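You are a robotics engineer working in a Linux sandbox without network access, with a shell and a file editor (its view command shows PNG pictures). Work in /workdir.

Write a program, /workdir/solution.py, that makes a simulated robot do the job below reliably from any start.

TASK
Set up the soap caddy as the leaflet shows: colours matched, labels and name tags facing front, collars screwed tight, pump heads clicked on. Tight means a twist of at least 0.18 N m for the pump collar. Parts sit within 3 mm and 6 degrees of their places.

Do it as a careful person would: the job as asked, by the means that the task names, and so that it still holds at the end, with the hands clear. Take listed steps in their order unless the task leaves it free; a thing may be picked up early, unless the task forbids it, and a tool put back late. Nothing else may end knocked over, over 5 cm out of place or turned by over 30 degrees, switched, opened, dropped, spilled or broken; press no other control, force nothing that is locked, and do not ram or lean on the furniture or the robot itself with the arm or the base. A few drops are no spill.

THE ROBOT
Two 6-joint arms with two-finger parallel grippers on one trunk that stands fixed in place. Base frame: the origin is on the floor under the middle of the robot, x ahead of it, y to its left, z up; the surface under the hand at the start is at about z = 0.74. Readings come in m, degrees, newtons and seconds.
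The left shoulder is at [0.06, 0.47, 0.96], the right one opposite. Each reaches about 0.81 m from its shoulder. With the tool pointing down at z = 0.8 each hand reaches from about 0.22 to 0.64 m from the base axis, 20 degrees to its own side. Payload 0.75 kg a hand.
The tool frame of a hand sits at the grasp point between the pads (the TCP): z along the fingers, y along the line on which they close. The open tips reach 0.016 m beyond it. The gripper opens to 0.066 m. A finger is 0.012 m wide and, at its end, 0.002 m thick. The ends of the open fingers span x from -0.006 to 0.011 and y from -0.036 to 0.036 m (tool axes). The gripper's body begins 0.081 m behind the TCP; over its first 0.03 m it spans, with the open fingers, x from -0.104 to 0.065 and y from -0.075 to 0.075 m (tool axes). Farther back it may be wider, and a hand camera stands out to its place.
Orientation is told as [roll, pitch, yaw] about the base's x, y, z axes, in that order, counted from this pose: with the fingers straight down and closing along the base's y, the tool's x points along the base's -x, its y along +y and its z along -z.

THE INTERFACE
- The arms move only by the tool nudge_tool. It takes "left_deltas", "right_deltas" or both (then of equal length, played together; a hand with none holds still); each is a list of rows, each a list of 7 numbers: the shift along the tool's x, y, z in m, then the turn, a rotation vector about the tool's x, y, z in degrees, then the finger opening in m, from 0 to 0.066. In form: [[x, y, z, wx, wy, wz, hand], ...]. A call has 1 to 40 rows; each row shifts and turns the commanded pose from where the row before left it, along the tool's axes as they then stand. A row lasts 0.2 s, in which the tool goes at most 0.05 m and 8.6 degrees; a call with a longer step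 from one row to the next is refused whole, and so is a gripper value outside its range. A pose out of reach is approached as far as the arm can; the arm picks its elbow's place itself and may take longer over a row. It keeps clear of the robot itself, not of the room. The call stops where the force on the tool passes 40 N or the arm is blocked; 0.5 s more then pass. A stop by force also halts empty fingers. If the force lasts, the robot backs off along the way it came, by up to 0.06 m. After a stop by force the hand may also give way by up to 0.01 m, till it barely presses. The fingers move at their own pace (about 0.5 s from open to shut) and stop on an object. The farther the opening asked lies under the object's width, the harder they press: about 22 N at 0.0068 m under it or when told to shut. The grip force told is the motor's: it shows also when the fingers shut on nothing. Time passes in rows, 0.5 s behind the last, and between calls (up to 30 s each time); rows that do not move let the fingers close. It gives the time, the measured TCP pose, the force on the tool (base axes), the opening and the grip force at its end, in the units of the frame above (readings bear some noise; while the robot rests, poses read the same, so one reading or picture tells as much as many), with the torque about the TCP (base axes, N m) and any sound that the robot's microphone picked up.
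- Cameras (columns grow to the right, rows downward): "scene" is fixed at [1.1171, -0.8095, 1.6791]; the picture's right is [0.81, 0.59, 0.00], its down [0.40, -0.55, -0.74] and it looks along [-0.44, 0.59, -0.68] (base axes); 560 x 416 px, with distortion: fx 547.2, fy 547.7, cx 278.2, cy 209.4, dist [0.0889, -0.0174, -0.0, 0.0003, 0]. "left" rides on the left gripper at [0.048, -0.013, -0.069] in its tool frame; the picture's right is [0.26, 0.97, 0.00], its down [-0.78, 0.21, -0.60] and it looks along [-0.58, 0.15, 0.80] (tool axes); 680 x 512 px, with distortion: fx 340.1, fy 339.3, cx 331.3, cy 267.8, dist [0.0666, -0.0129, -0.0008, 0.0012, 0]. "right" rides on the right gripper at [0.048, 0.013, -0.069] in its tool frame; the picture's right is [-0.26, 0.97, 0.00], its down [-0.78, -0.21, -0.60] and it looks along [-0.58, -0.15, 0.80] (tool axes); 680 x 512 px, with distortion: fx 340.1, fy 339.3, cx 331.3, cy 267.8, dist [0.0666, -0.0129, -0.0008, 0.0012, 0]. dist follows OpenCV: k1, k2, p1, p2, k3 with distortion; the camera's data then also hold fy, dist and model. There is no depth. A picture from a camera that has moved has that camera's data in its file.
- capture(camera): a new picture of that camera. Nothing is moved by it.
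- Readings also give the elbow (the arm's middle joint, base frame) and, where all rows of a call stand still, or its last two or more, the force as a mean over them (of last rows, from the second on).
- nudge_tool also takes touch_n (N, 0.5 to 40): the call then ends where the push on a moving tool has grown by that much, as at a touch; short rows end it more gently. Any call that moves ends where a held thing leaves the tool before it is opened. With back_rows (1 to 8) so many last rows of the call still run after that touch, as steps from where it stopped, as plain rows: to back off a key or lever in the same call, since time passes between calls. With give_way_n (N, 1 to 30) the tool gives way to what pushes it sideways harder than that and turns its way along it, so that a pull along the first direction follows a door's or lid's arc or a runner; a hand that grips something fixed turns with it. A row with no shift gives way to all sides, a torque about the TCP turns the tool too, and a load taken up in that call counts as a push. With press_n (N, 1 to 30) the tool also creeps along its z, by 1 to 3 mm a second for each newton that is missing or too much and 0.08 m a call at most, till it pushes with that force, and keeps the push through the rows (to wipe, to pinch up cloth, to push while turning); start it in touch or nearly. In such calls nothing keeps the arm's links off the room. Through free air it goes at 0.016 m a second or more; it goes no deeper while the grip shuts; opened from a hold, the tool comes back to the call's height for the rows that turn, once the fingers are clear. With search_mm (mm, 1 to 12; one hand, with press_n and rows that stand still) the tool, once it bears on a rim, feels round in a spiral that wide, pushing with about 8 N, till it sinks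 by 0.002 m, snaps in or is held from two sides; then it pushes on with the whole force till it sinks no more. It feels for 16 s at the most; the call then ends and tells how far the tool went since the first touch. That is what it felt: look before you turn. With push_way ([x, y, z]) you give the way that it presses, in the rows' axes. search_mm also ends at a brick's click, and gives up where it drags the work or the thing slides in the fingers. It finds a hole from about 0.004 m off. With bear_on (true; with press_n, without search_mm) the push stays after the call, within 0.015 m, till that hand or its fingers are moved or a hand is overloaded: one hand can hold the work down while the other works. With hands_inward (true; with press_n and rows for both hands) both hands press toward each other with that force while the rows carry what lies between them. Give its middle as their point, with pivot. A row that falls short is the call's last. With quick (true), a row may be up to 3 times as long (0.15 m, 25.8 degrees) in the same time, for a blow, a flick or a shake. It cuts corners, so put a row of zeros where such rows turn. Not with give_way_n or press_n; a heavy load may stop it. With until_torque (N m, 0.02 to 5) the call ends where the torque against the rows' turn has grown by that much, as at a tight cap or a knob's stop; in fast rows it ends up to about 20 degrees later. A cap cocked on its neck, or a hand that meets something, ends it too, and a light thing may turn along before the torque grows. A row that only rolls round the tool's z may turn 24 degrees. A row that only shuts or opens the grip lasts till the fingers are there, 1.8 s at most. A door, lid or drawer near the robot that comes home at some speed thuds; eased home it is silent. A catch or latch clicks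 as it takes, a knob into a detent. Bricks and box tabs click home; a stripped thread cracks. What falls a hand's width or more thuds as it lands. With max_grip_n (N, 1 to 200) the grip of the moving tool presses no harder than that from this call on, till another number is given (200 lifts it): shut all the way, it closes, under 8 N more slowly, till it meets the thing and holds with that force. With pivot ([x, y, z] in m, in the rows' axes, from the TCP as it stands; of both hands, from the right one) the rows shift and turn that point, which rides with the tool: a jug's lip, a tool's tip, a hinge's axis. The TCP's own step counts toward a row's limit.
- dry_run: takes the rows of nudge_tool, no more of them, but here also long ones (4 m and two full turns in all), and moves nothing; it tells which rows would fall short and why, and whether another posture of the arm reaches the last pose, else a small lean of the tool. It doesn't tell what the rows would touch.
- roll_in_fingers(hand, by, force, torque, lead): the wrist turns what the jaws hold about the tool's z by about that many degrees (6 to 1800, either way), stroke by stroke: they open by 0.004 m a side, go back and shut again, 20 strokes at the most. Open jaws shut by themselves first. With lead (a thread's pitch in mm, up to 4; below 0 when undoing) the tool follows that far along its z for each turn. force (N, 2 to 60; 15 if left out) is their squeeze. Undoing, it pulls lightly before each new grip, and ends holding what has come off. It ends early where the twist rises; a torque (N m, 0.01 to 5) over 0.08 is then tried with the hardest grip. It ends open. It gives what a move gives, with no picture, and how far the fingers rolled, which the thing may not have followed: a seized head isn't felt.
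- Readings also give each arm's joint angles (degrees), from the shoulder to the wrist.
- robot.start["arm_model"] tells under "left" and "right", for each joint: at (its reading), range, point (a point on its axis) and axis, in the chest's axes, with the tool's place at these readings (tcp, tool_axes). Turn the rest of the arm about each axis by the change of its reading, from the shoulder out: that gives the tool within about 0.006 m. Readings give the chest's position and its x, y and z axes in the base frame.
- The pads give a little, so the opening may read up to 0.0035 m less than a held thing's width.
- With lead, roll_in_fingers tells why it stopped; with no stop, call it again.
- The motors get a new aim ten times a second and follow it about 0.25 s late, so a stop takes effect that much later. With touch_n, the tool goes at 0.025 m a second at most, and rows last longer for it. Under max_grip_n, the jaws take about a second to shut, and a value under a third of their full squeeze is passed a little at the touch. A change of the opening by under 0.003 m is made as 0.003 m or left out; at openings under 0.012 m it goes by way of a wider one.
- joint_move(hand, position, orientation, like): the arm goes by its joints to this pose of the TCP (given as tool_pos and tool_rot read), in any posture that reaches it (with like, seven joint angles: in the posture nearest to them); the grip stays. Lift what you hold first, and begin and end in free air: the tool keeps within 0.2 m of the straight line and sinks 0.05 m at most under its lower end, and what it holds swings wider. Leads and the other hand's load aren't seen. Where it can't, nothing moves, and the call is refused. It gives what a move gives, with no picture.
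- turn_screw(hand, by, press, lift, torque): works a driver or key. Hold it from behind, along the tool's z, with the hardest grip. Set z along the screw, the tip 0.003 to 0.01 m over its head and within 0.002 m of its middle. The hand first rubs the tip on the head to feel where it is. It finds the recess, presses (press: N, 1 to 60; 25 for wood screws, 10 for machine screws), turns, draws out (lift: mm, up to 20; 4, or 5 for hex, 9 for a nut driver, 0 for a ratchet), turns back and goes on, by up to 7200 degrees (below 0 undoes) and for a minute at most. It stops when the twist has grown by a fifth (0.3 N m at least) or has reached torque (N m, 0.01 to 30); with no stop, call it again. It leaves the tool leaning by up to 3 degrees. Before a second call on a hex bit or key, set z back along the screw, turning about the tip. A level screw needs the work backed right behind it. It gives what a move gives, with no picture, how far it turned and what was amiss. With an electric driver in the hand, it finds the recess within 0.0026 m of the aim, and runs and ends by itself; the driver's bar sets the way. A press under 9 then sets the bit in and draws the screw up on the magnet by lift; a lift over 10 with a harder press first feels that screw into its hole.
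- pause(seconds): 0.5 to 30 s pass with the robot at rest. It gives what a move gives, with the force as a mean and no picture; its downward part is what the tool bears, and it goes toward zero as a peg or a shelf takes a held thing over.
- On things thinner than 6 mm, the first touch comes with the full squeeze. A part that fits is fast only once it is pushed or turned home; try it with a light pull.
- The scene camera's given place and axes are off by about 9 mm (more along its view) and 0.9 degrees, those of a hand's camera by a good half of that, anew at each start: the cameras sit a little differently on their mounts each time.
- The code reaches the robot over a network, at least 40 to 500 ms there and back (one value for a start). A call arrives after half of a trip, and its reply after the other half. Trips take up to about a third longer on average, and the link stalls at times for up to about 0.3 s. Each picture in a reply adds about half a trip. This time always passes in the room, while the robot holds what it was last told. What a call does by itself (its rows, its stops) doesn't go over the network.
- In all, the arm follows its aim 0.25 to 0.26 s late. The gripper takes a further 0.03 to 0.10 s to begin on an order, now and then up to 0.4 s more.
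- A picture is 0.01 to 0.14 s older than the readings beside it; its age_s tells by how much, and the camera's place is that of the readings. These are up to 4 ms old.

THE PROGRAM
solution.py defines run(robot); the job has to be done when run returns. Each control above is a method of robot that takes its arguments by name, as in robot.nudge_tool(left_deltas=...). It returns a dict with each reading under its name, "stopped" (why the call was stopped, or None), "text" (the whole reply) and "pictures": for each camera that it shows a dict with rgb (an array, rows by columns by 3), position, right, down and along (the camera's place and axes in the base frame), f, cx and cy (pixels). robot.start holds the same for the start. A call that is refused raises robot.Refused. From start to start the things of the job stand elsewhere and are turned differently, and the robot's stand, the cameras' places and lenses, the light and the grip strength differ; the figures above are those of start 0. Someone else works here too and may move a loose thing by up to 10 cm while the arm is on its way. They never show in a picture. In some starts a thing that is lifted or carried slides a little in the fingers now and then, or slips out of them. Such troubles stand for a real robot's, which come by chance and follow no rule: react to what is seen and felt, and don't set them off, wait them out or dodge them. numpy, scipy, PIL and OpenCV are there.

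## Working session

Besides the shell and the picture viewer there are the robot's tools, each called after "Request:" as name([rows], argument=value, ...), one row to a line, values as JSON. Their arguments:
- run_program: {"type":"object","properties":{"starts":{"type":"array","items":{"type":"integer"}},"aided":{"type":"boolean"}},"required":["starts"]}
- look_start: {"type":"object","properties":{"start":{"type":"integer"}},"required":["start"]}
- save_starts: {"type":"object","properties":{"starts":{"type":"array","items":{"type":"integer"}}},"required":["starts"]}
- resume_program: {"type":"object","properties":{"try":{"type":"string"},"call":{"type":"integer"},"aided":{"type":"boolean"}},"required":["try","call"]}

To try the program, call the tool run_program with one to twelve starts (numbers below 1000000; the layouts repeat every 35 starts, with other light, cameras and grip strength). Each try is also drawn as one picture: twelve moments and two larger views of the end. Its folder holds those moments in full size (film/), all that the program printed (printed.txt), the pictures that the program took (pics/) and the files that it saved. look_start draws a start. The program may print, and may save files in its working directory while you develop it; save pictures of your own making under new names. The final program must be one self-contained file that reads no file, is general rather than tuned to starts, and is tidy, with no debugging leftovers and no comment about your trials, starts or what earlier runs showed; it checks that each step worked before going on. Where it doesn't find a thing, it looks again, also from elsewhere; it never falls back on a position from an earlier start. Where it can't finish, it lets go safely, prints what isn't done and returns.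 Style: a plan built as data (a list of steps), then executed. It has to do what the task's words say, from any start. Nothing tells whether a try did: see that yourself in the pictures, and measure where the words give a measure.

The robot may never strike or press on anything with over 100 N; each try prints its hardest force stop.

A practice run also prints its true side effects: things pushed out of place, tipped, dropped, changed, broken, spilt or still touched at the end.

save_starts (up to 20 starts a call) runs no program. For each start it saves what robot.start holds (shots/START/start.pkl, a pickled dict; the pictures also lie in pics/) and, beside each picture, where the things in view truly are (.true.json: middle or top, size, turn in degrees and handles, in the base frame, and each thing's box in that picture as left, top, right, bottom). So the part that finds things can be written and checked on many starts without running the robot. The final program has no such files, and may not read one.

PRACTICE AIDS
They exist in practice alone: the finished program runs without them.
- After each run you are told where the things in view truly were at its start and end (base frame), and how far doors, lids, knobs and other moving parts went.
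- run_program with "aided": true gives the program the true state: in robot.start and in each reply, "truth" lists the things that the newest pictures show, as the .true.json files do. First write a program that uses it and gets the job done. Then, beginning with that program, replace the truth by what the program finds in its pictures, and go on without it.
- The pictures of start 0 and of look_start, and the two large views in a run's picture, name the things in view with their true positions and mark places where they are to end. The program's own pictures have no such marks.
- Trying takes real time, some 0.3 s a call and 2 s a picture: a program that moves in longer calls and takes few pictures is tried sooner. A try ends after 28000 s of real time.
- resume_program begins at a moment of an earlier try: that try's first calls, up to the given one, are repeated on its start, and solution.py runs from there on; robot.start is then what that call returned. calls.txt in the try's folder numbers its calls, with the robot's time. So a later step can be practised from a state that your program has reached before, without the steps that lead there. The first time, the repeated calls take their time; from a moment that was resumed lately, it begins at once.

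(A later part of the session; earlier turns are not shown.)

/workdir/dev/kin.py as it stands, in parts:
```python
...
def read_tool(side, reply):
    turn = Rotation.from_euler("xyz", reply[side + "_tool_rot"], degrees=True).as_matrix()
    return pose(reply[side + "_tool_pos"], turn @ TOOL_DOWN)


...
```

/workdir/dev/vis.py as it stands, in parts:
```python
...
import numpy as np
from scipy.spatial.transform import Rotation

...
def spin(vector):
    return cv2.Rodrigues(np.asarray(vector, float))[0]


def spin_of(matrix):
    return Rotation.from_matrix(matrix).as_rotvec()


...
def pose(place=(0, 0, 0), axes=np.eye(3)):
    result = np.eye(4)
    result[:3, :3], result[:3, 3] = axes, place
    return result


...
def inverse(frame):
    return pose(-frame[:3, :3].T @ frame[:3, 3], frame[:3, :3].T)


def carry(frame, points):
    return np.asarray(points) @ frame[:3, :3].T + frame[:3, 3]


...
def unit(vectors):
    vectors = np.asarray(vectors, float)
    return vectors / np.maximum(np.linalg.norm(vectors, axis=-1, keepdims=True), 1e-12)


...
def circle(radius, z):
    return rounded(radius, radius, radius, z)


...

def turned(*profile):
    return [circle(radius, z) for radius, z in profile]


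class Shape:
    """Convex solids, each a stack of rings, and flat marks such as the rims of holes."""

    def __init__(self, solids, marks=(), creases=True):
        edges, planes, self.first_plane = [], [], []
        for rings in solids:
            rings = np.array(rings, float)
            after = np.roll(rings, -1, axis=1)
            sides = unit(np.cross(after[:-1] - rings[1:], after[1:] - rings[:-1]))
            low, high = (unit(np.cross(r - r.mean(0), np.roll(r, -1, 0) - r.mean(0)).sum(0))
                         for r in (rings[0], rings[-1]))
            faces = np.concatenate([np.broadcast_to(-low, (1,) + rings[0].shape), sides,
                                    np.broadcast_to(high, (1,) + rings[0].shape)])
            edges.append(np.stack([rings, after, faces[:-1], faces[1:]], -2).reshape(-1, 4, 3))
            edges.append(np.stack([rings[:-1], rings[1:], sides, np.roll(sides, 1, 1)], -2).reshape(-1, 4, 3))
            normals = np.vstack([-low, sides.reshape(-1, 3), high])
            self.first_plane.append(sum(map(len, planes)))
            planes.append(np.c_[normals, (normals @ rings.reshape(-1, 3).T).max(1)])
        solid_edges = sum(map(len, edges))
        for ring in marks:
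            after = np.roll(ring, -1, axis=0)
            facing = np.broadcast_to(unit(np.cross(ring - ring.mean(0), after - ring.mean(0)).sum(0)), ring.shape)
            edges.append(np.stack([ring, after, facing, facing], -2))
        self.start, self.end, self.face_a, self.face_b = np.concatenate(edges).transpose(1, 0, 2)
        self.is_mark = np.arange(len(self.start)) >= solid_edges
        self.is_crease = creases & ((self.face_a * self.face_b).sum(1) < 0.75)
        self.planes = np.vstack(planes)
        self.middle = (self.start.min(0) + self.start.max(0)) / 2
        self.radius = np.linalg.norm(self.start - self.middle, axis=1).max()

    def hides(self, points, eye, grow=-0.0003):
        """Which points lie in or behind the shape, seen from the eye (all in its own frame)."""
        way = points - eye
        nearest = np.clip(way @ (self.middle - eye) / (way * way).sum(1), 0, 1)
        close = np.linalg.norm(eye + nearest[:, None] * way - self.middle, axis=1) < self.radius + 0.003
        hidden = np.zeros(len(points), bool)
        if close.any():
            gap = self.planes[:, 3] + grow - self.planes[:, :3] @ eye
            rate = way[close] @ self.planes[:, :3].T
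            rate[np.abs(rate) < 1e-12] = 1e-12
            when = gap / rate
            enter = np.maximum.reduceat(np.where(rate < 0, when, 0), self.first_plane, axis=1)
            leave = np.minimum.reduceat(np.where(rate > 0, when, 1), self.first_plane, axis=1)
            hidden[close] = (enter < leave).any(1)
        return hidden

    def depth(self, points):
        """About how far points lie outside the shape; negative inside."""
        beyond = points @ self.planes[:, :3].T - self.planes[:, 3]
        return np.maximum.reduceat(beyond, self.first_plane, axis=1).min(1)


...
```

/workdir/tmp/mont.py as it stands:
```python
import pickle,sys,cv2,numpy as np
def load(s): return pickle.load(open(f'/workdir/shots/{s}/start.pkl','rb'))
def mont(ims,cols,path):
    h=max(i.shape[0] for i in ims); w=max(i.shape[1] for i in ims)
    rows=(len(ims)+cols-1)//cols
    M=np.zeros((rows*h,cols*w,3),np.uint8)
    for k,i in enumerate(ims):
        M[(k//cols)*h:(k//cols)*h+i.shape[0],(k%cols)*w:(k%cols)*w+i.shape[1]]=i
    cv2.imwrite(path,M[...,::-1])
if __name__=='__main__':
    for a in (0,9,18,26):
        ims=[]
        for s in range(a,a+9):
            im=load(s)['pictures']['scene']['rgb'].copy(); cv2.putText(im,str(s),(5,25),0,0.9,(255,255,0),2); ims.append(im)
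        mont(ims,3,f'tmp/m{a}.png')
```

View /workdir/tmp/a.png

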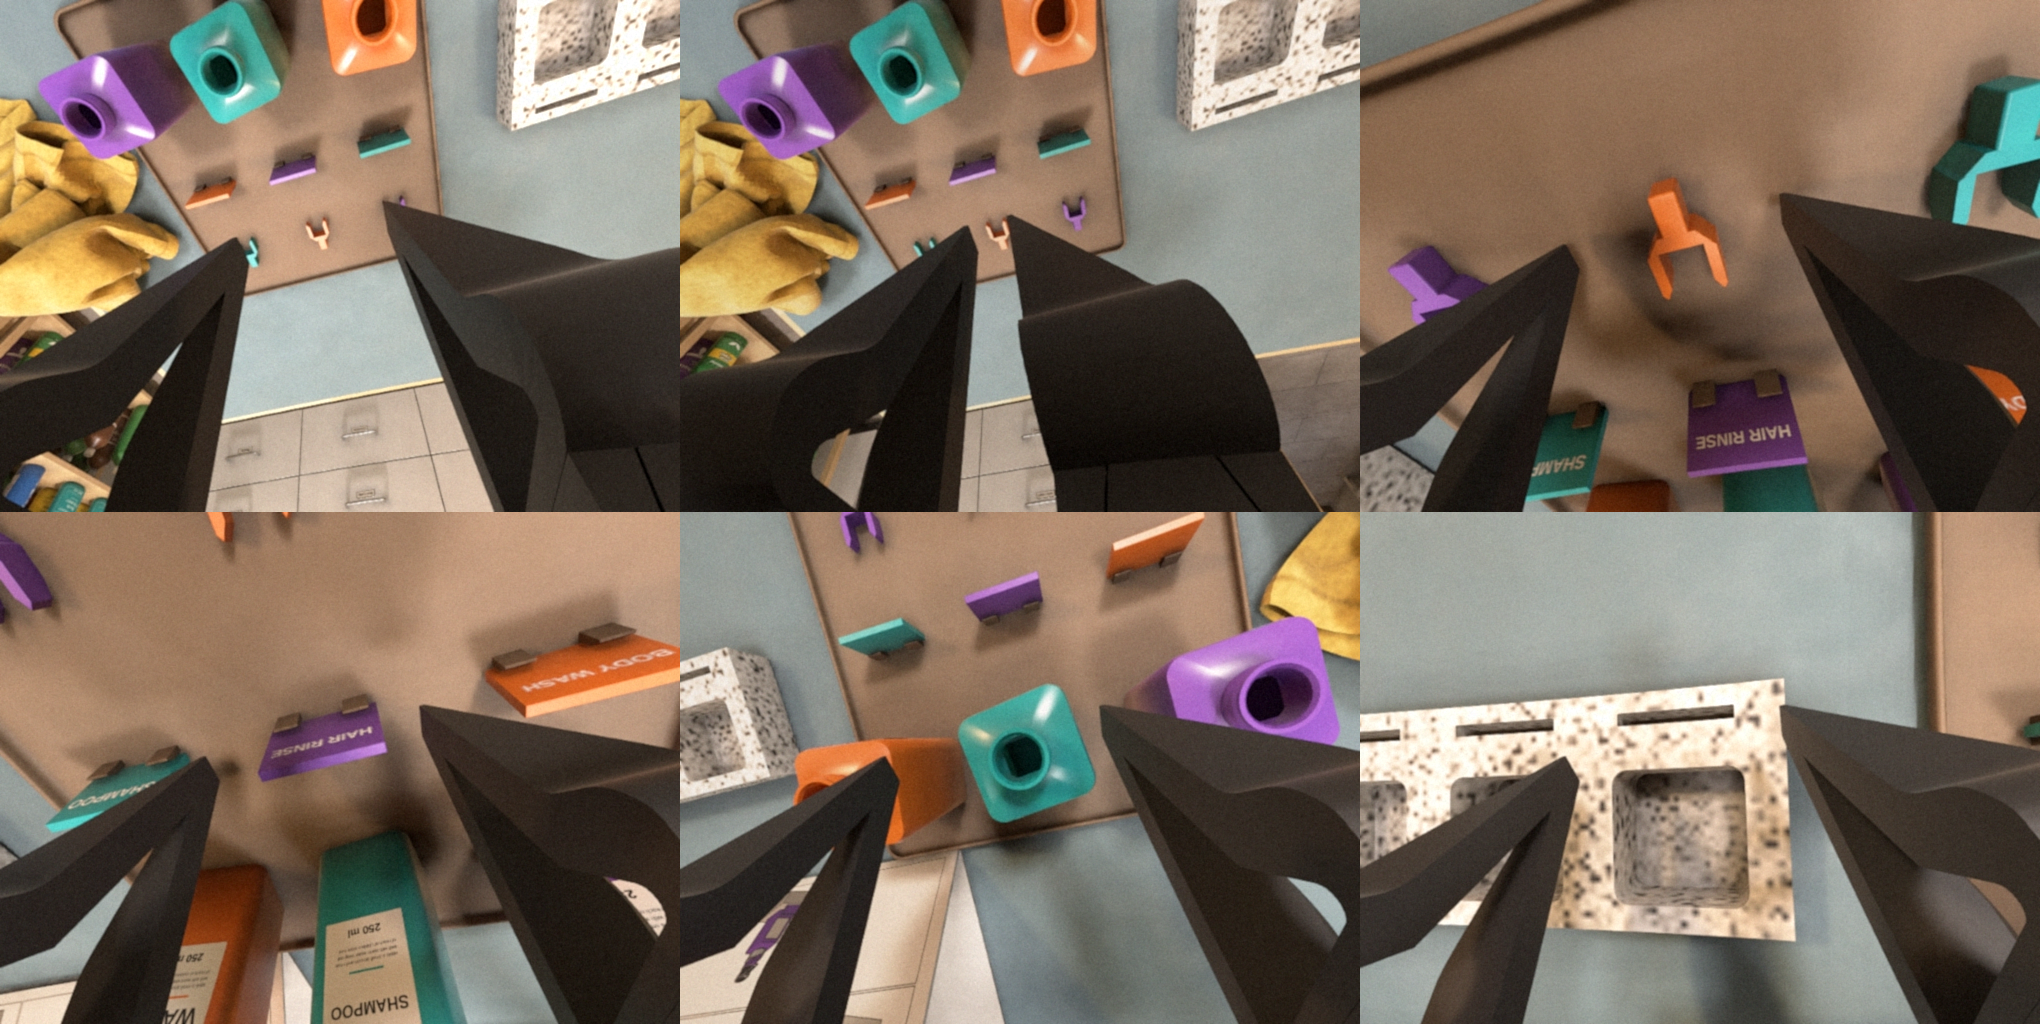

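View /workdir/tmp/b.png

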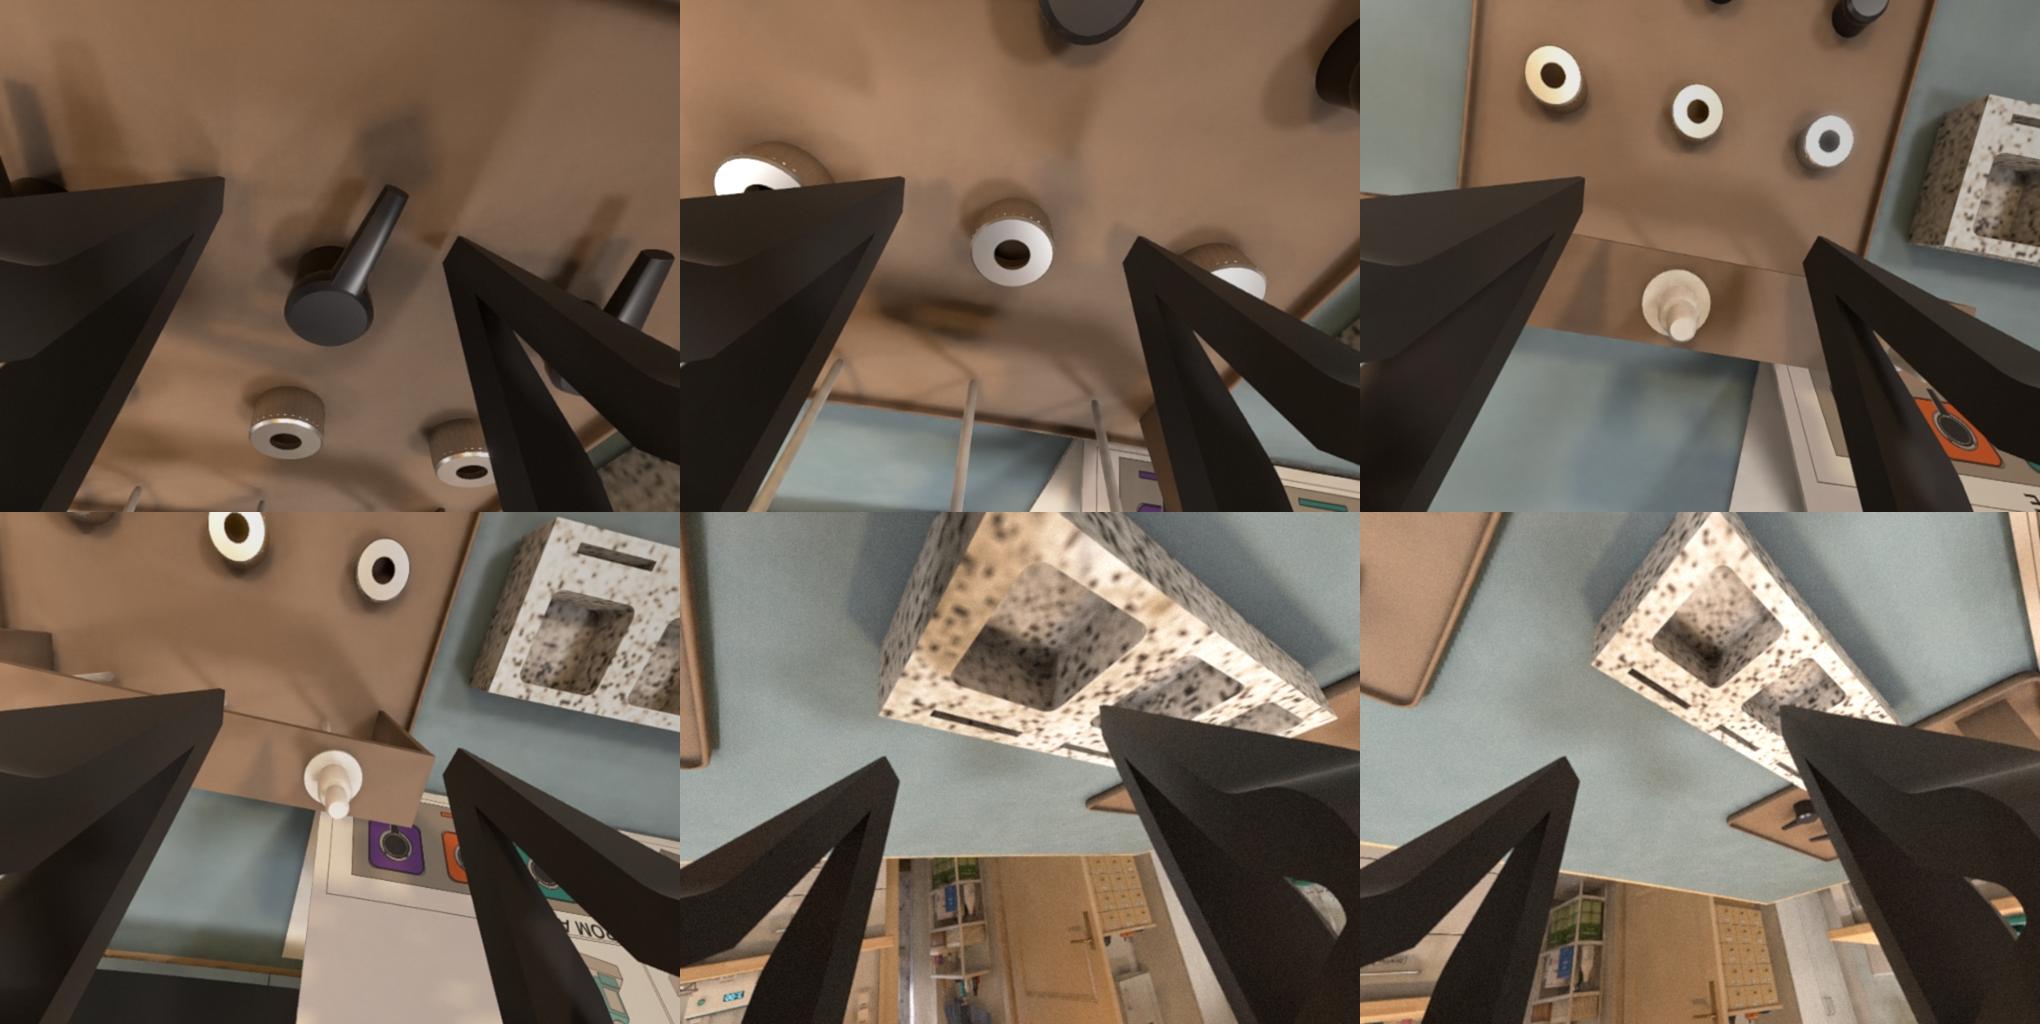

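```bash
cd /workdir; python - <<'E'
import re
s=open('dev/vis.py').read()
i=s.index('class Shape:')
head=s[:i]
body='''class Shape:
    """Convex solids, each a stack of rings, and flat marks such as the rims of holes.

    A mark is a ring and a sign: 1 if its inside is the brighter side, -1 if the darker, 0 if either.
    """

    def __init__(self, solids, marks=(), creases=True):
        edges, planes, self.first_plane = [], [], []
        self.solids = [np.array(rings, float) for rings in solids]
        for rings in self.solids:
            after = np.roll(rings, -1, axis=1)
            sides = unit(np.cross(after[:-1] - rings[1:], after[1:] - rings[:-1]))
            low, high = facing(rings[0]), facing(rings[-1])
            faces = np.concatenate([np.broadcast_to(-low, (1,) + rings[0].shape), sides,
                                    np.broadcast_to(high, (1,) + rings[0].shape)])
            edges.append(np.stack([rings, after, faces[:-1], faces[1:]], -2).reshape(-1, 4, 3))
            edges.append(np.stack([rings[:-1], rings[1:], sides, np.roll(sides, 1, 1)], -2).reshape(-1, 4, 3))
            normals = np.unique(np.vstack([-low, sides.reshape(-1, 3), high]).round(6), axis=0)
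            self.first_plane.append(sum(map(len, planes)))
            planes.append(np.c_[normals, (normals @ rings.reshape(-1, 3).T).max(1)])
        signs = [np.full(sum(map(len, edges)), np.nan)]
        for ring, sign in marks:
            face = np.broadcast_to(facing(ring), ring.shape)
            edges.append(np.stack([ring, np.roll(ring, -1, axis=0), face, face], -2))
            signs.append(np.full(len(ring), float(sign)))
        self.start, self.end, self.face_a, self.face_b = np.concatenate(edges).transpose(1, 0, 2)
        self.sign = np.concatenate(signs)
        self.is_mark = ~np.isnan(self.sign)
        self.is_crease = creases & ((self.face_a * self.face_b).sum(1) < 0.5)
        self.planes = np.vstack(planes)
        self.middle = (self.start.min(0) + self.start.max(0)) / 2
        self.radius = np.linalg.norm(self.start - self.middle, axis=1).max()

    def hides(self, points, eye, grow=-0.0002):
        """Which points lie in or behind the shape, seen from the eye (all in its own frame)."""
        way = points - eye
        nearest = np.clip(way @ (self.middle - eye) / (way * way).sum(1), 0, 1)
        close = np.linalg.norm(eye + nearest[:, None] * way - self.middle, axis=1) < self.radius + 0.003
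        hidden = np.zeros(len(points), bool)
        if close.any():
            gap = self.planes[:, 3] + grow - self.planes[:, :3] @ eye
            rate = way[close] @ self.planes[:, :3].T
            rate[np.abs(rate) < 1e-12] = 1e-12
            when = gap / rate
            enter = np.maximum.reduceat(np.where(rate < 0, when, 0), self.first_plane, axis=1)
            leave = np.minimum.reduceat(np.where(rate > 0, when, 1), self.first_plane, axis=1)
            hidden[close] = (enter < leave).any(1)
        return hidden

    def depth(self, points):
        """About how far points lie outside the shape; negative inside."""
        beyond = points @ self.planes[:, :3].T - self.planes[:, 3]
        return np.maximum.reduceat(beyond, self.first_plane, axis=1).min(1)


# ------------------------------------------------------------------ pictures

BRIGHT = np.array([1.0, 0.0, 0.0])


class View:
    """A picture and its camera, prepared for measuring edges."""

    def __init__(self, picture):
        self.rgb = np.ascontiguousarray(picture["rgb"])
        self.size = np.array(self.rgb.shape[1::-1])
        self.focal = np.array([picture["f"], picture.get("fy", picture["f"])])
        self.centre = np.array([picture["cx"], picture["cy"]])
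        self.dist = np.array(picture.get("dist", np.zeros(5)), float)
        u, _, v = np.linalg.svd(np.array([picture["right"], picture["down"], picture["along"]]).T)
        self.stated = pose(picture["position"], u @ v)
        log = np.log(cv2.GaussianBlur(self.rgb.astype(np.float32), (0, 0), 0.7) + 30)
        red, green, blue = log.transpose(2, 0, 1)
        self.tones = np.dstack([log.mean(2), red - green, blue - green])
        self.slopes = {}

    def project(self, points):
        """Pixels of points given in the camera's frame."""
        flat = np.clip(points[..., :2] / np.maximum(points[..., 2:], 1e-4), -1.4, 1.4)
        x, y = flat[..., 0], flat[..., 1]
        k1, k2, p1, p2, k3 = self.dist
        r2 = x * x + y * y
        gain = 1 + r2 * (k1 + r2 * (k2 + r2 * k3))
        return self.centre + self.focal * np.stack([x * gain + 2 * p1 * x * y + p2 * (r2 + 2 * x * x),
                                                    y * gain + p1 * (r2 + 2 * y * y) + 2 * p2 * x * y], -1)

    def rays(self, pixels):
        """Directions of pixels in the camera's frame."""
        matrix = np.array([[self.focal[0], 0, self.centre[0]], [0, self.focal[1], self.centre[1]], [0, 0, 1]])
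        flat = cv2.undistortPoints(np.array(pixels, float).reshape(-1, 1, 2), matrix, self.dist).reshape(-1, 2)
        return np.c_[flat, np.ones(len(flat))]

    def shows(self, pixels, border=3):
        return ((pixels > border) & (pixels < self.size - 1 - border)).all(-1)

    def slope(self, blur):
        """Gradients of the three tones along columns and rows, per pixel, at a scale."""
        if blur not in self.slopes:
            soft = cv2.GaussianBlur(self.tones, (0, 0), blur)
            self.slopes[blur] = [cv2.Sobel(soft, cv2.CV_32F, *order) * blur / 8 for order in ((1, 0), (0, 1))]
        return self.slopes[blur]


def sample(image, pixels):
    flat = pixels.reshape(-1, pixels.shape[-2], 2).astype(np.float32)
    return cv2.remap(image, flat[..., 0], flat[..., 1], cv2.INTER_LINEAR,
                     borderMode=cv2.BORDER_REPLICATE).reshape(pixels.shape[:-1] + (3,))


class Outline:
    """Points on the edges of a shape that a view shows, with each edge's normal in the picture."""

    def __init__(self, view, shape, tone, frame, others=(), spacing=4.0):
        """tone: in what the shape stands out, or None; frame: the shape in the camera's frame;
        others: (shape, frame, margin) of what may hide it."""
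        eye = inverse(frame)[:3, 3]
        sight = eye - shape.start
        front_a, front_b = (shape.face_a * sight).sum(1) > 0, (shape.face_b * sight).sum(1) > 0
        edge = np.flatnonzero((front_a != front_b) | (front_a & (shape.is_crease | shape.is_mark)))
        a, b = carry(frame, shape.start[edge]), carry(frame, shape.end[edge])
        length = np.linalg.norm(view.project(b) - view.project(a), axis=1)
        marks = np.floor(np.cumsum(np.r_[0.5, length / spacing])).astype(int)
        count = np.diff(marks)
        pick = np.repeat(np.arange(len(edge)), count)
        along = (np.arange(len(pick)) - marks[pick] + 0.5) / np.maximum(count[pick], 1)
        edge = edge[pick]
        points = shape.start[edge] + along[:, None] * (shape.end - shape.start)[edge]
        seen = carry(frame, points)
        keep = (seen[:, 2] > 0.015) & view.shows(view.project(seen))
        keep[keep] = ~shape.hides(points[keep], eye)
        for other, other_frame, margin in others:
            if keep.any():
                back = inverse(other_frame)
                keep[keep] = ~other.hides(carry(back, seen[keep]), back[:3, 3], margin)
        self.edge, self.along, self.points, self.seen = edge[keep], along[keep], points[keep], seen[keep]
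        self.view, edge = view, self.edge
        is_mark, is_rim = shape.is_mark[edge], (front_a != front_b)[edge]
        heading = unit(shape.end - shape.start)[edge]
        outward = np.where(is_mark[:, None], np.cross(heading, shape.face_a[edge]), (shape.face_a + shape.face_b)[edge])
        self.pixels = view.project(self.seen)
        flow = np.stack([view.project(self.seen + 1e-5 * axis) - self.pixels for axis in np.eye(3)], -1) / 1e-5
        normals = unit(np.einsum("nij,nj->ni", flow, heading @ frame[:3, :3].T))[:, ::-1] * [1, -1]
        pull = np.einsum("ni,nij->nj", normals, flow)
        side = np.where((pull * (outward @ frame[:3, :3].T)).sum(1) < 0, -1, 1)[:, None]
        self.normals, self.pull = normals * side, pull * side
        self.tone = np.where(is_mark[:, None], np.nan_to_num(shape.sign[edge])[:, None] * BRIGHT, 0.0)
        if tone is not None:
            self.tone[is_rim] = tone
        self.is_rim = is_rim

    def __len__(self):
        return len(self.edge)

    def strength(self, slope):
        """How well slopes of the tones (..., point, tone), taken outward, suit each edge."""
        signed = np.maximum(-(slope * self.tone).sum(-1), 0)
        return np.where(self.tone.any(1), signed, np.sqrt((slope * slope).sum(-1)))

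    def peaks(self, reach):
        """The edges found across each point: their offsets in pixels and their weights (else zero)."""
        lines = self.pixels + np.arange(-reach - 1, reach + 2)[:, None, None] * self.normals
        tangent = self.normals[:, ::-1] * [1, -1]
        tones = np.mean([sample(self.view.tones, lines + k * tangent) for k in (-2, -1, 0, 1, 2)], axis=0)
        strength = self.strength((tones[2:] - tones[:-2]) / 2).T
        left, mid, right = strength[:, :-2], strength[:, 1:-1], strength[:, 2:]
        found = (mid > left) & (mid >= right) & (mid > 0.012)
        shift = 0.5 * (left - right) / np.where(found, left - 2 * mid + right, -1)
        return (np.arange(1 - reach, reach) + np.where(found, shift, 0),
                np.where(found, mid * mid / (mid * mid + 0.04 ** 2), 0))

    def match(self, tolerance=1.5):
        """The share of the outline that the picture bears out."""
        if not len(self):
            return 0.0
        offsets, weights = self.peaks(4)
        return float((np.minimum(2 * weights, 1) * (np.abs(offsets) < tolerance)).max(1).mean())

    def scores(self, pixels, blur):
        """How well the outline fits at each of several sets of pixels."""
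        across, down = (sample(image, pixels) for image in self.view.slope(blur))
        strength = self.strength(across * self.normals[:, :1] + down * self.normals[:, 1:])
        return (strength / (strength + 0.06) * self.view.shows(pixels)).sum(-1)


# ------------------------------------------------------------------ fitting

def spread(shift, turn):
    """A covariance of a pose from its doubts in mm and in degrees."""
    return np.diag(np.r_[np.broadcast_to(shift, 3) / 1000, np.radians(np.broadcast_to(turn, 3))] ** 2)


def shifted(frame, step, centre=None):
    """The frame after a step (shift, turn; base axes) about a centre, or about its own origin."""
    centre = frame[:3, 3] if centre is None else centre
    turn = spin(step[3:])
    return pose(centre + step[:3] + turn @ (frame[:3, 3] - centre), turn @ frame[:3, :3])


def step_between(start, end):
    return np.r_[end[:3, 3] - start[:3, 3], spin_of(end[:3, :3] @ start[:3, :3].T)]


class Body:
    """Something whose pose is estimated. One with a carrier moves along with that body."""

    def __init__(self, frame, doubt, shape=None, tone=None):
        self.frame, self.doubt, self.shape, self.tone, self.carrier = frame, doubt, shape, tone, None


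class Shot:
    """A view, the body that bears its camera, and the camera's pose on that body."""

    def __init__(self, view, body, mount=np.eye(4), screens=()):
        self.view, self.body, self.mount, self.screens = view, body, mount, list(screens)

    @property
    def camera(self):
        return self.body.frame @ self.mount

    def outline(self, thing, things=(), frame=None, spacing=4.0):
        back = inverse(self.camera)
        others = self.screens + [(other.shape, back @ other.frame, 0.0004) for other in things if other is not thing]
        return Outline(self.view, thing.shape, thing.tone, back @ (thing.frame if frame is None else frame),
                       others, spacing)

    def may_show(self, thing):
        middle = carry(inverse(self.camera) @ thing.frame, thing.shape.middle)
        return (np.abs(middle[:2]) - [1.1, 0.85] * middle[2:] < 1.5 * thing.shape.radius).all()


def move_body(body, step, riders):
    centre = body.frame[:3, 3].copy()
    for moved in [body] + [rider for rider in riders if rider.carrier is body]:
        moved.frame = shifted(moved.frame, step, centre)


def adjust(shots, fitted, things, widths, prior_at=None):
    """Move the cameras' bodies and the fitted things till their outlines lie on the pictures' edges.

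    widths: how far off an edge may be, in pixels, round by round; prior_at: the frames that the
    doubts are centred on, where they differ from the present ones. Returns each body's new doubt.
    """
    bodies = list(dict.fromkeys([shot.body for shot in shots] + [t.carrier for t in fitted if t.carrier] + fitted))
    span = {body: slice(6 * k, 6 * k + 6) for k, body in enumerate(bodies)}
    prior = block_diag(*[np.linalg.inv(body.doubt) for body in bodies])
    moved, normal = np.zeros(len(prior)), prior
    for body, frame in (prior_at or {}).items():
        moved[span[body]] = step_between(frame, body.frame)
    for width in widths:
        rows, offsets, weights = [], [], []
        for shot in shots:
            near = [thing for thing in things if shot.may_show(thing)]
            for thing in filter(shot.may_show, fitted):
                outline = shot.outline(thing, near, spacing=4.0 if width < 3 else 7.0)
                if len(outline) < 4:
                    continue
                pull, points = outline.pull @ shot.camera[:3, :3].T, carry(thing.frame, outline.points)
                row = np.zeros((len(outline), len(prior)))
                for body, sign in ((thing, 1), (thing.carrier, 1), (shot.body, -1)):
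                    if body:
                        row[:, span[body]] += sign * np.c_[pull, np.cross(points - body.frame[:3, 3], pull)]
                for store, value in zip((rows, offsets, weights), (row, *outline.peaks(int(2.5 * width + 2)))):
                    store.append(value)
        if not rows:
            break
        rows, offsets, weights = np.vstack(rows), np.vstack(offsets), np.vstack(weights)
        step = np.zeros(len(prior))
        for _ in range(5):
            miss = offsets - (rows @ step)[:, None]
            share = weights * np.exp(-0.5 * (miss / width) ** 2)
            share /= (share.sum(1, keepdims=True) + 0.15) * 3 * width ** 2
            normal = rows.T @ (rows * share.sum(1)[:, None]) + prior
            step += np.linalg.solve(normal, rows.T @ (share * miss).sum(1) - prior @ (step + moved))
        moved += step
        for body in reversed(bodies):
            move_body(body, step[span[body]], things)
    doubt = np.linalg.inv(normal)
    return {body: doubt[span[body], span[body]] for body in bodies}


def aim_camera(shot, marks, things, reach, rolls=(0,)):
    """Turn a camera's body by up to some degrees, to where the marks' outlines fit best."""
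    outlines = [shot.outline(mark, things, spacing=9.0) for mark in marks if shot.may_show(mark)]
    outlines = [outline for outline in outlines if len(outline)]
    if not outlines:
        return
    grid = np.linspace(-reach, reach, 2 * int(reach / 0.6) + 1)
    turns = np.radians(np.stack(np.meshgrid(grid, grid, rolls), -1).reshape(-1, 3))
    matrices = Rotation.from_rotvec(turns).as_matrix()
    score = sum(outline.scores(shot.view.project(outline.seen @ matrices), 2.0) for outline in outlines)
    score = score * (1 - 0.15 * (turns[:, :2] ** 2).sum(1) / np.radians(reach) ** 2)
    turned_camera = shot.camera @ pose(axes=matrices[score.argmax()])
    move_body(shot.body, step_between(shot.body.frame, turned_camera @ inverse(shot.mount)), things)
'''
head=head.replace("from scipy.spatial.transform import Rotation","from scipy.linalg import block_diag\nfrom scipy.spatial.transform import Rotation")
head=head.replace("def turned(*profile):","def facing(ring):\n    return unit(np.cross(ring - ring.mean(0), np.roll(ring, -1, axis=0) - ring.mean(0)).sum(0))\n\n\ndef turned(*profile):")
open('dev/vis_old.py','w').write(s)
open('dev/vis.py','w').write(head+body)
E
cat > dev/hand.py <<'E'


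# ------------------------------------------------------------------ the gripper and its camera

OPEN = 0.066
TIP = 0.0158


def finger(opening, way, blade_only=False):
    """The solids of one finger in the tool's frame; way is 1 or -1."""
    def ring(z, inner, outer, low, high):
        corners = [(high, outer), (0.8 * low, outer), (low, inner), (high, inner)]
        return np.array([(x / 1000, way * (opening / 2 + y / 1000), z / 1000) for x, y in corners[::way]])
    blade = [ring(-60, 7.1, 33.6, -27.8, 24.1), ring(15.8, 0, 2.3, -1.4, 8.36)]
    bump = [ring(-66, 7.5, 30, 0, 30), ring(-42, 5.5, 27, 0, 30), ring(-33, 4.5, 24, 0, 26), ring(-25, 3.8, 21, 0, 16)]
    return [blade] if blade_only else [blade, bump]


def fingers(opening, blade_only=False):
    return Shape(finger(opening, 1, blade_only) + finger(opening, -1, blade_only), creases=False)


def fit_mount(view, stated, opening):
    """Where a hand's camera truly sits in the tool's frame, from the open fingers that it sees."""
    hand = Body(np.eye(4), spread(1e-3, 1e-3), fingers(opening, True), -BRIGHT)
    camera = Body(stated, spread(4, 0.35))
    bumps = Shape([finger(opening, way)[1] for way in (1, -1)])
    shot = Shot(view, camera, screens=[(bumps, inverse(stated), 0.002)])
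    outline = shot.outline(hand, spacing=9.0)
    grid = np.arange(-0.012, 0.0125, 0.001)
    shifts = np.stack(np.meshgrid(grid, grid, grid), -1).reshape(-1, 3)
    score = outline.scores(view.project(outline.seen - shifts[:, None]), 3.0)
    camera.frame = stated @ pose(shifts[(score * (1 - 600 * (shifts ** 2).sum(1))).argmax()])
    adjust([shot], [hand], [hand], (8, 6, 4, 3, 2, 1.5, 1), {camera: stated})
    return camera.frame, shot.outline(hand).match()
E
cat > tmp/lib.py <<'E'
import sys,pickle,json,time
sys.path.insert(0,'/workdir/tmp')
from mont import mont,load
for f in('vis','kin','hand'): exec(compile(open(f'/workdir/dev/{f}.py').read(),f'/workdir/dev/{f}.py','exec'))
np.set_printoptions(precision=3,suppress=True,linewidth=200)
D=np.degrees
def draw(view,outs,k=1,col=(255,0,0),im=None):
    if im is None: im=cv2.resize(view.rgb,None,fx=k,fy=k,interpolation=cv2.INTER_CUBIC)
    for o in outs:
        for p in o.pixels: cv2.circle(im,tuple(((p+.5)*k*8-4).astype(int)),7,col,-1,cv2.LINE_AA,3)
    return im
def mm(x): return np.r_[x[:3]*1000,D(x[3:])]
E
cat > tmp/t2.py <<'E'
from lib import *
ims=[]
for s in range(35):
    d=load(s); r=[]
    for side in('left','right'):
        v=View(d['pictures'][side]); st=inverse(read_tool(side,d))@v.stated; t=time.time()
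        m,q=fit_mount(v,st,d[side+'_gripper_width']); r+=[mm(step_between(st,m)).round(1),round(q,2)]
    print(s,*r,round(time.time()-t,2))
L=pickle.load(open('runs/007_start7/log.pkl','rb')); d=load(7)
for side in('left','right'):
    v=View(d['pictures'][side]); st=inverse(read_tool(side,d))@v.stated; m,q=fit_mount(v,st,.0659)
    for l in L:
        if l[1]==side:
            v=View(l[2]['pictures'][side]); w=l[3][side+'_gripper_width']
            if l[0][1:] in('u0','w0','w1','w2','t2','t4','c4'): m2,q=fit_mount(v,st,w); print(l[0],w,mm(step_between(st,m2)).round(2),q)
            if l[0][1:] in('w0','w2','t4'): ims.append(draw(v,[Outline(v,fingers(w),None,inverse(m))]))
mont(ims,3,'tmp/a.png')
E
python tmp/t2.py
```

```text
0 [ 1.1 -1.6 -2.6  0.1 -0.1 -0.1] 0.98 [-3.2  3.2 -2.6 -0.1 -0.4 -0.3] 0.98 0.34
1 [-3.3  4.3  1.2  0.5 -0.4 -0. ] 1.0 [ 2.   1.1  3.3  0.4 -0.3 -0.1] 0.96 0.32
2 [ 7.9  0.7 -5.5  0.1 -0.3 -0.2] 0.99 [3.9 0.8 2.7 0.5 0.4 0.1] 0.97 0.32
3 [-2.7  2.6  2.5 -0.   0.1 -0.4] 0.97 [-1.7 -2.3 -4.8 -0.  -0.4 -0.4] 0.98 0.31
4 [-7.3  3.1  1.5  0.1  0.3  0.3] 0.95 [-4.5 -0.6  6.2  0.4 -0.3 -0.2] 0.97 0.34
5 [ 2.5 -2.6  3.2 -0.1 -0.  -0.3] 0.9 [-4.  -0.3  8.6  0.  -0.2 -0.1] 0.89 0.34
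6 [ 4.4  3.2 -2.1  0.4  0.3  0. ] 0.98 [-2.4 -2.9  0.4 -0.   0.4 -0.3] 0.89 0.38
7 [ 0.  -3.   2.2 -0.3  0.3 -0.3] 0.99 [ 4.6  6.  -3.8 -0.3  0.5 -0.2] 0.96 0.34
8 [ 1.6  3.2 11.8  0.3 -0.  -0.3] 0.99 [ -4.5 -11.3   4.8   0.1  -0.2  -0.1] 0.88 0.34
9 [ 4.   4.7  4.3  0.2  0.5 -0.6] 0.98 [-3.   0.7 -3.4  0.1 -0.  -0.6] 0.85 0.34
10 [-3.3  1.3  4.9  0.3  0.3 -0.1] 0.99 [-3.7  1.1  2.8  0.1 -0.2  0.2] 0.86 0.32
11 [ 2.5  6.1 -3.1 -0.1  0.5  0.1] 1.0 [-11.    2.7  10.3  -0.2   0.   -0. ] 0.98 0.32
12 [ 0.8 -1.5  8.5 -0.1 -0.1 -0.3] 0.98 [ 0.9  0.1 11.9 -0.2  0.   0.2] 0.92 0.35
13 [-0.7  4.3  2.9 -0.2  0.1  0.2] 0.99 [ 4.3  1.6 -5.1  0.   0.1 -0.1] 0.97 0.33
14 [ 2.6 -2.7  1.4  0.  -0.2 -0. ] 0.96 [-3.8  1.9  3.   0.1  0.3 -0.7] 0.84 0.32
15 [-0.3  2.   0.9  0.  -0.1 -0.4] 0.92 [-0.3  2.9 -2.  -0.3 -0.2  0.2] 0.96 0.48
16 [ 8.2 -0.3 -3.2 -0.  -0.  -0.1] 0.98 [ 0.9 -1.1 -1.5  0.1 -0.3 -0.2] 0.9 0.31
17 [ 9.2  2.5  3.3 -0.3  0.  -0.4] 1.0 [-4.6 -4.5  2.4  0.4  0.1  0.5] 0.98 0.34
18 [-0.7  1.5 -0.9 -0.  -0.2  0.3] 0.99 [ 2.   7.3 -0.1  0.3  0.5  0. ] 0.96 0.32
19 [-0.3 -6.1 -3.6 -0.6  0.1  0.3] 0.99 [-6.2  5.   7.2 -0.1 -0.1 -0.3] 0.89 0.31
20 [-3.1 -1.2  9.4 -0.   0.   0.3] 0.98 [ 0.8  4.8  5.8  0.1 -0.2 -0.4] 0.98 0.31
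21 [-5.8 -2.7  8.7 -0.4 -0.1  0.2] 0.98 [-0.5 -2.2 -1.9  0.1 -0.2 -0.5] 0.98 0.32
22 [ 4.8  2.9  1.   0.2  0.2 -0.4] 0.99 [ 1.9  1.4 -2.2 -0.7 -0.3 -0.1] 0.95 0.33
23 [-0.1  1.  -2.2  0.2  0.1  0. ] 0.98 [ 3.  -8.  -2.8  0.1  0.2  0.4] 0.98 0.31
24 [-0.9  5.5  4.2  0.2  0.4 -0.1] 1.0 [ 0.3 -4.6 -1.2 -0.2 -0.1  0.2] 0.98 0.31
25 [ 4.8 -2.4 -1.3  0.2  0.1 -0.1] 0.98 [ 3.7 -0.6  0.2 -0.   0.   0.1] 0.99 0.45
26 [ 0.6  3.1 -0.8 -0.4 -0.1 -0.5] 0.91 [ 2.   2.3 -4.4  0.4  0.2  0.2] 0.91 0.32
27 [ 0.3  1.7 -3.6 -0.4  0.1 -0.1] 1.0 [-2.   2.3 -1.5  0.1 -0.2  0.2] 0.99 0.32
28 [ 3.3  3.2  2.4 -0.3  0.1  0.3] 1.0 [ 1.  -2.2 -6.4 -0.2  0.2  0.2] 0.99 0.33
29 [ 3.1  2.2 -0.1  0.4  0.3 -0.9] 0.99 [ 0.8 -0.6  7.8  0.2 -0.1  0. ] 0.92 0.37
30 [-3.9 -2.5  1.4  0.  -0.2 -0.3] 0.98 [-5.3 -6.3  5.7 -0.1 -0.1  0.4] 0.89 0.33
31 [ 2.9  3.9 11.   0.   0.2 -0.1] 0.95 [ 6.4  3.2 -7.5  0.2  0.2 -0.7] 0.92 0.3
32 [-8.5 -0.   5.2 -0.  -0.9  0.6] 0.95 [-0.1 -3.4 -4.5  0.2 -0.4  0.3] 0.88 0.34
33 [-0.2  0.3  2.1 -0.1 -0.1 -0.1] 1.0 [ 5.7  2.4 -3.8 -0.1 -0.2 -0.2] 0.88 0.3
34 [-1.3 -3.1  4.  -0.7  0.3  0.4] 0.99 [-1.   1.8 -1.3  0.3  0.1  0.3] 0.99 0.31
lu0 0.0659 [ 0.04 -3.02  2.17 -0.29  0.27 -0.34] 1.0
lw0 0.0449 [-0.22 -2.84  2.14 -0.2   0.46 -0.27] 0.9454545454545454
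lw1 0.0251 [-0.05 -2.35  2.31 -0.1   0.42  0.08] 0.9615236475539628
lw2 0.012 [ 0.87 -2.79  0.99 -0.26  0.26  0.25] 0.8680448910665107
lt2 0.0659 [ 0.13 -3.25  2.04 -0.38  0.22 -0.39] 0.9303422147273599
lt4 0.0659 [ 0.1  -3.14  1.95 -0.29  0.26 -0.38] 0.978201856145219
lc4 0.0659 [ 0.07 -3.2   2.08 -0.35  0.27 -0.39] 0.9433095962730951
ru0 0.0659 [ 4.61  5.9  -3.8  -0.31  0.49 -0.22] 0.9661203429748988
rw0 0.0449 [ 4.27  5.83 -3.31 -0.35  0.58 -0.18] 0.9849056603773585
rw1 0.0251 [ 3.57  5.23 -2.01 -0.55  0.71 -0.23] 0.9718875502008032
rw2 0.012 [ 3.75  4.51 -0.23 -0.38  0.29 -0.99] 0.845360824742268
rt2 0.0655 [ 4.61  5.98 -3.95 -0.28  0.53 -0.2 ] 0.9950463432307297
rt4 0.0655 [ 4.68  5.92 -4.11 -0.3   0.53 -0.23] 0.9499926674341009
rc4 0.0655 [ 4.67  5.86 -4.06 -0.36  0.52 -0.24] 0.9222222222222223
```

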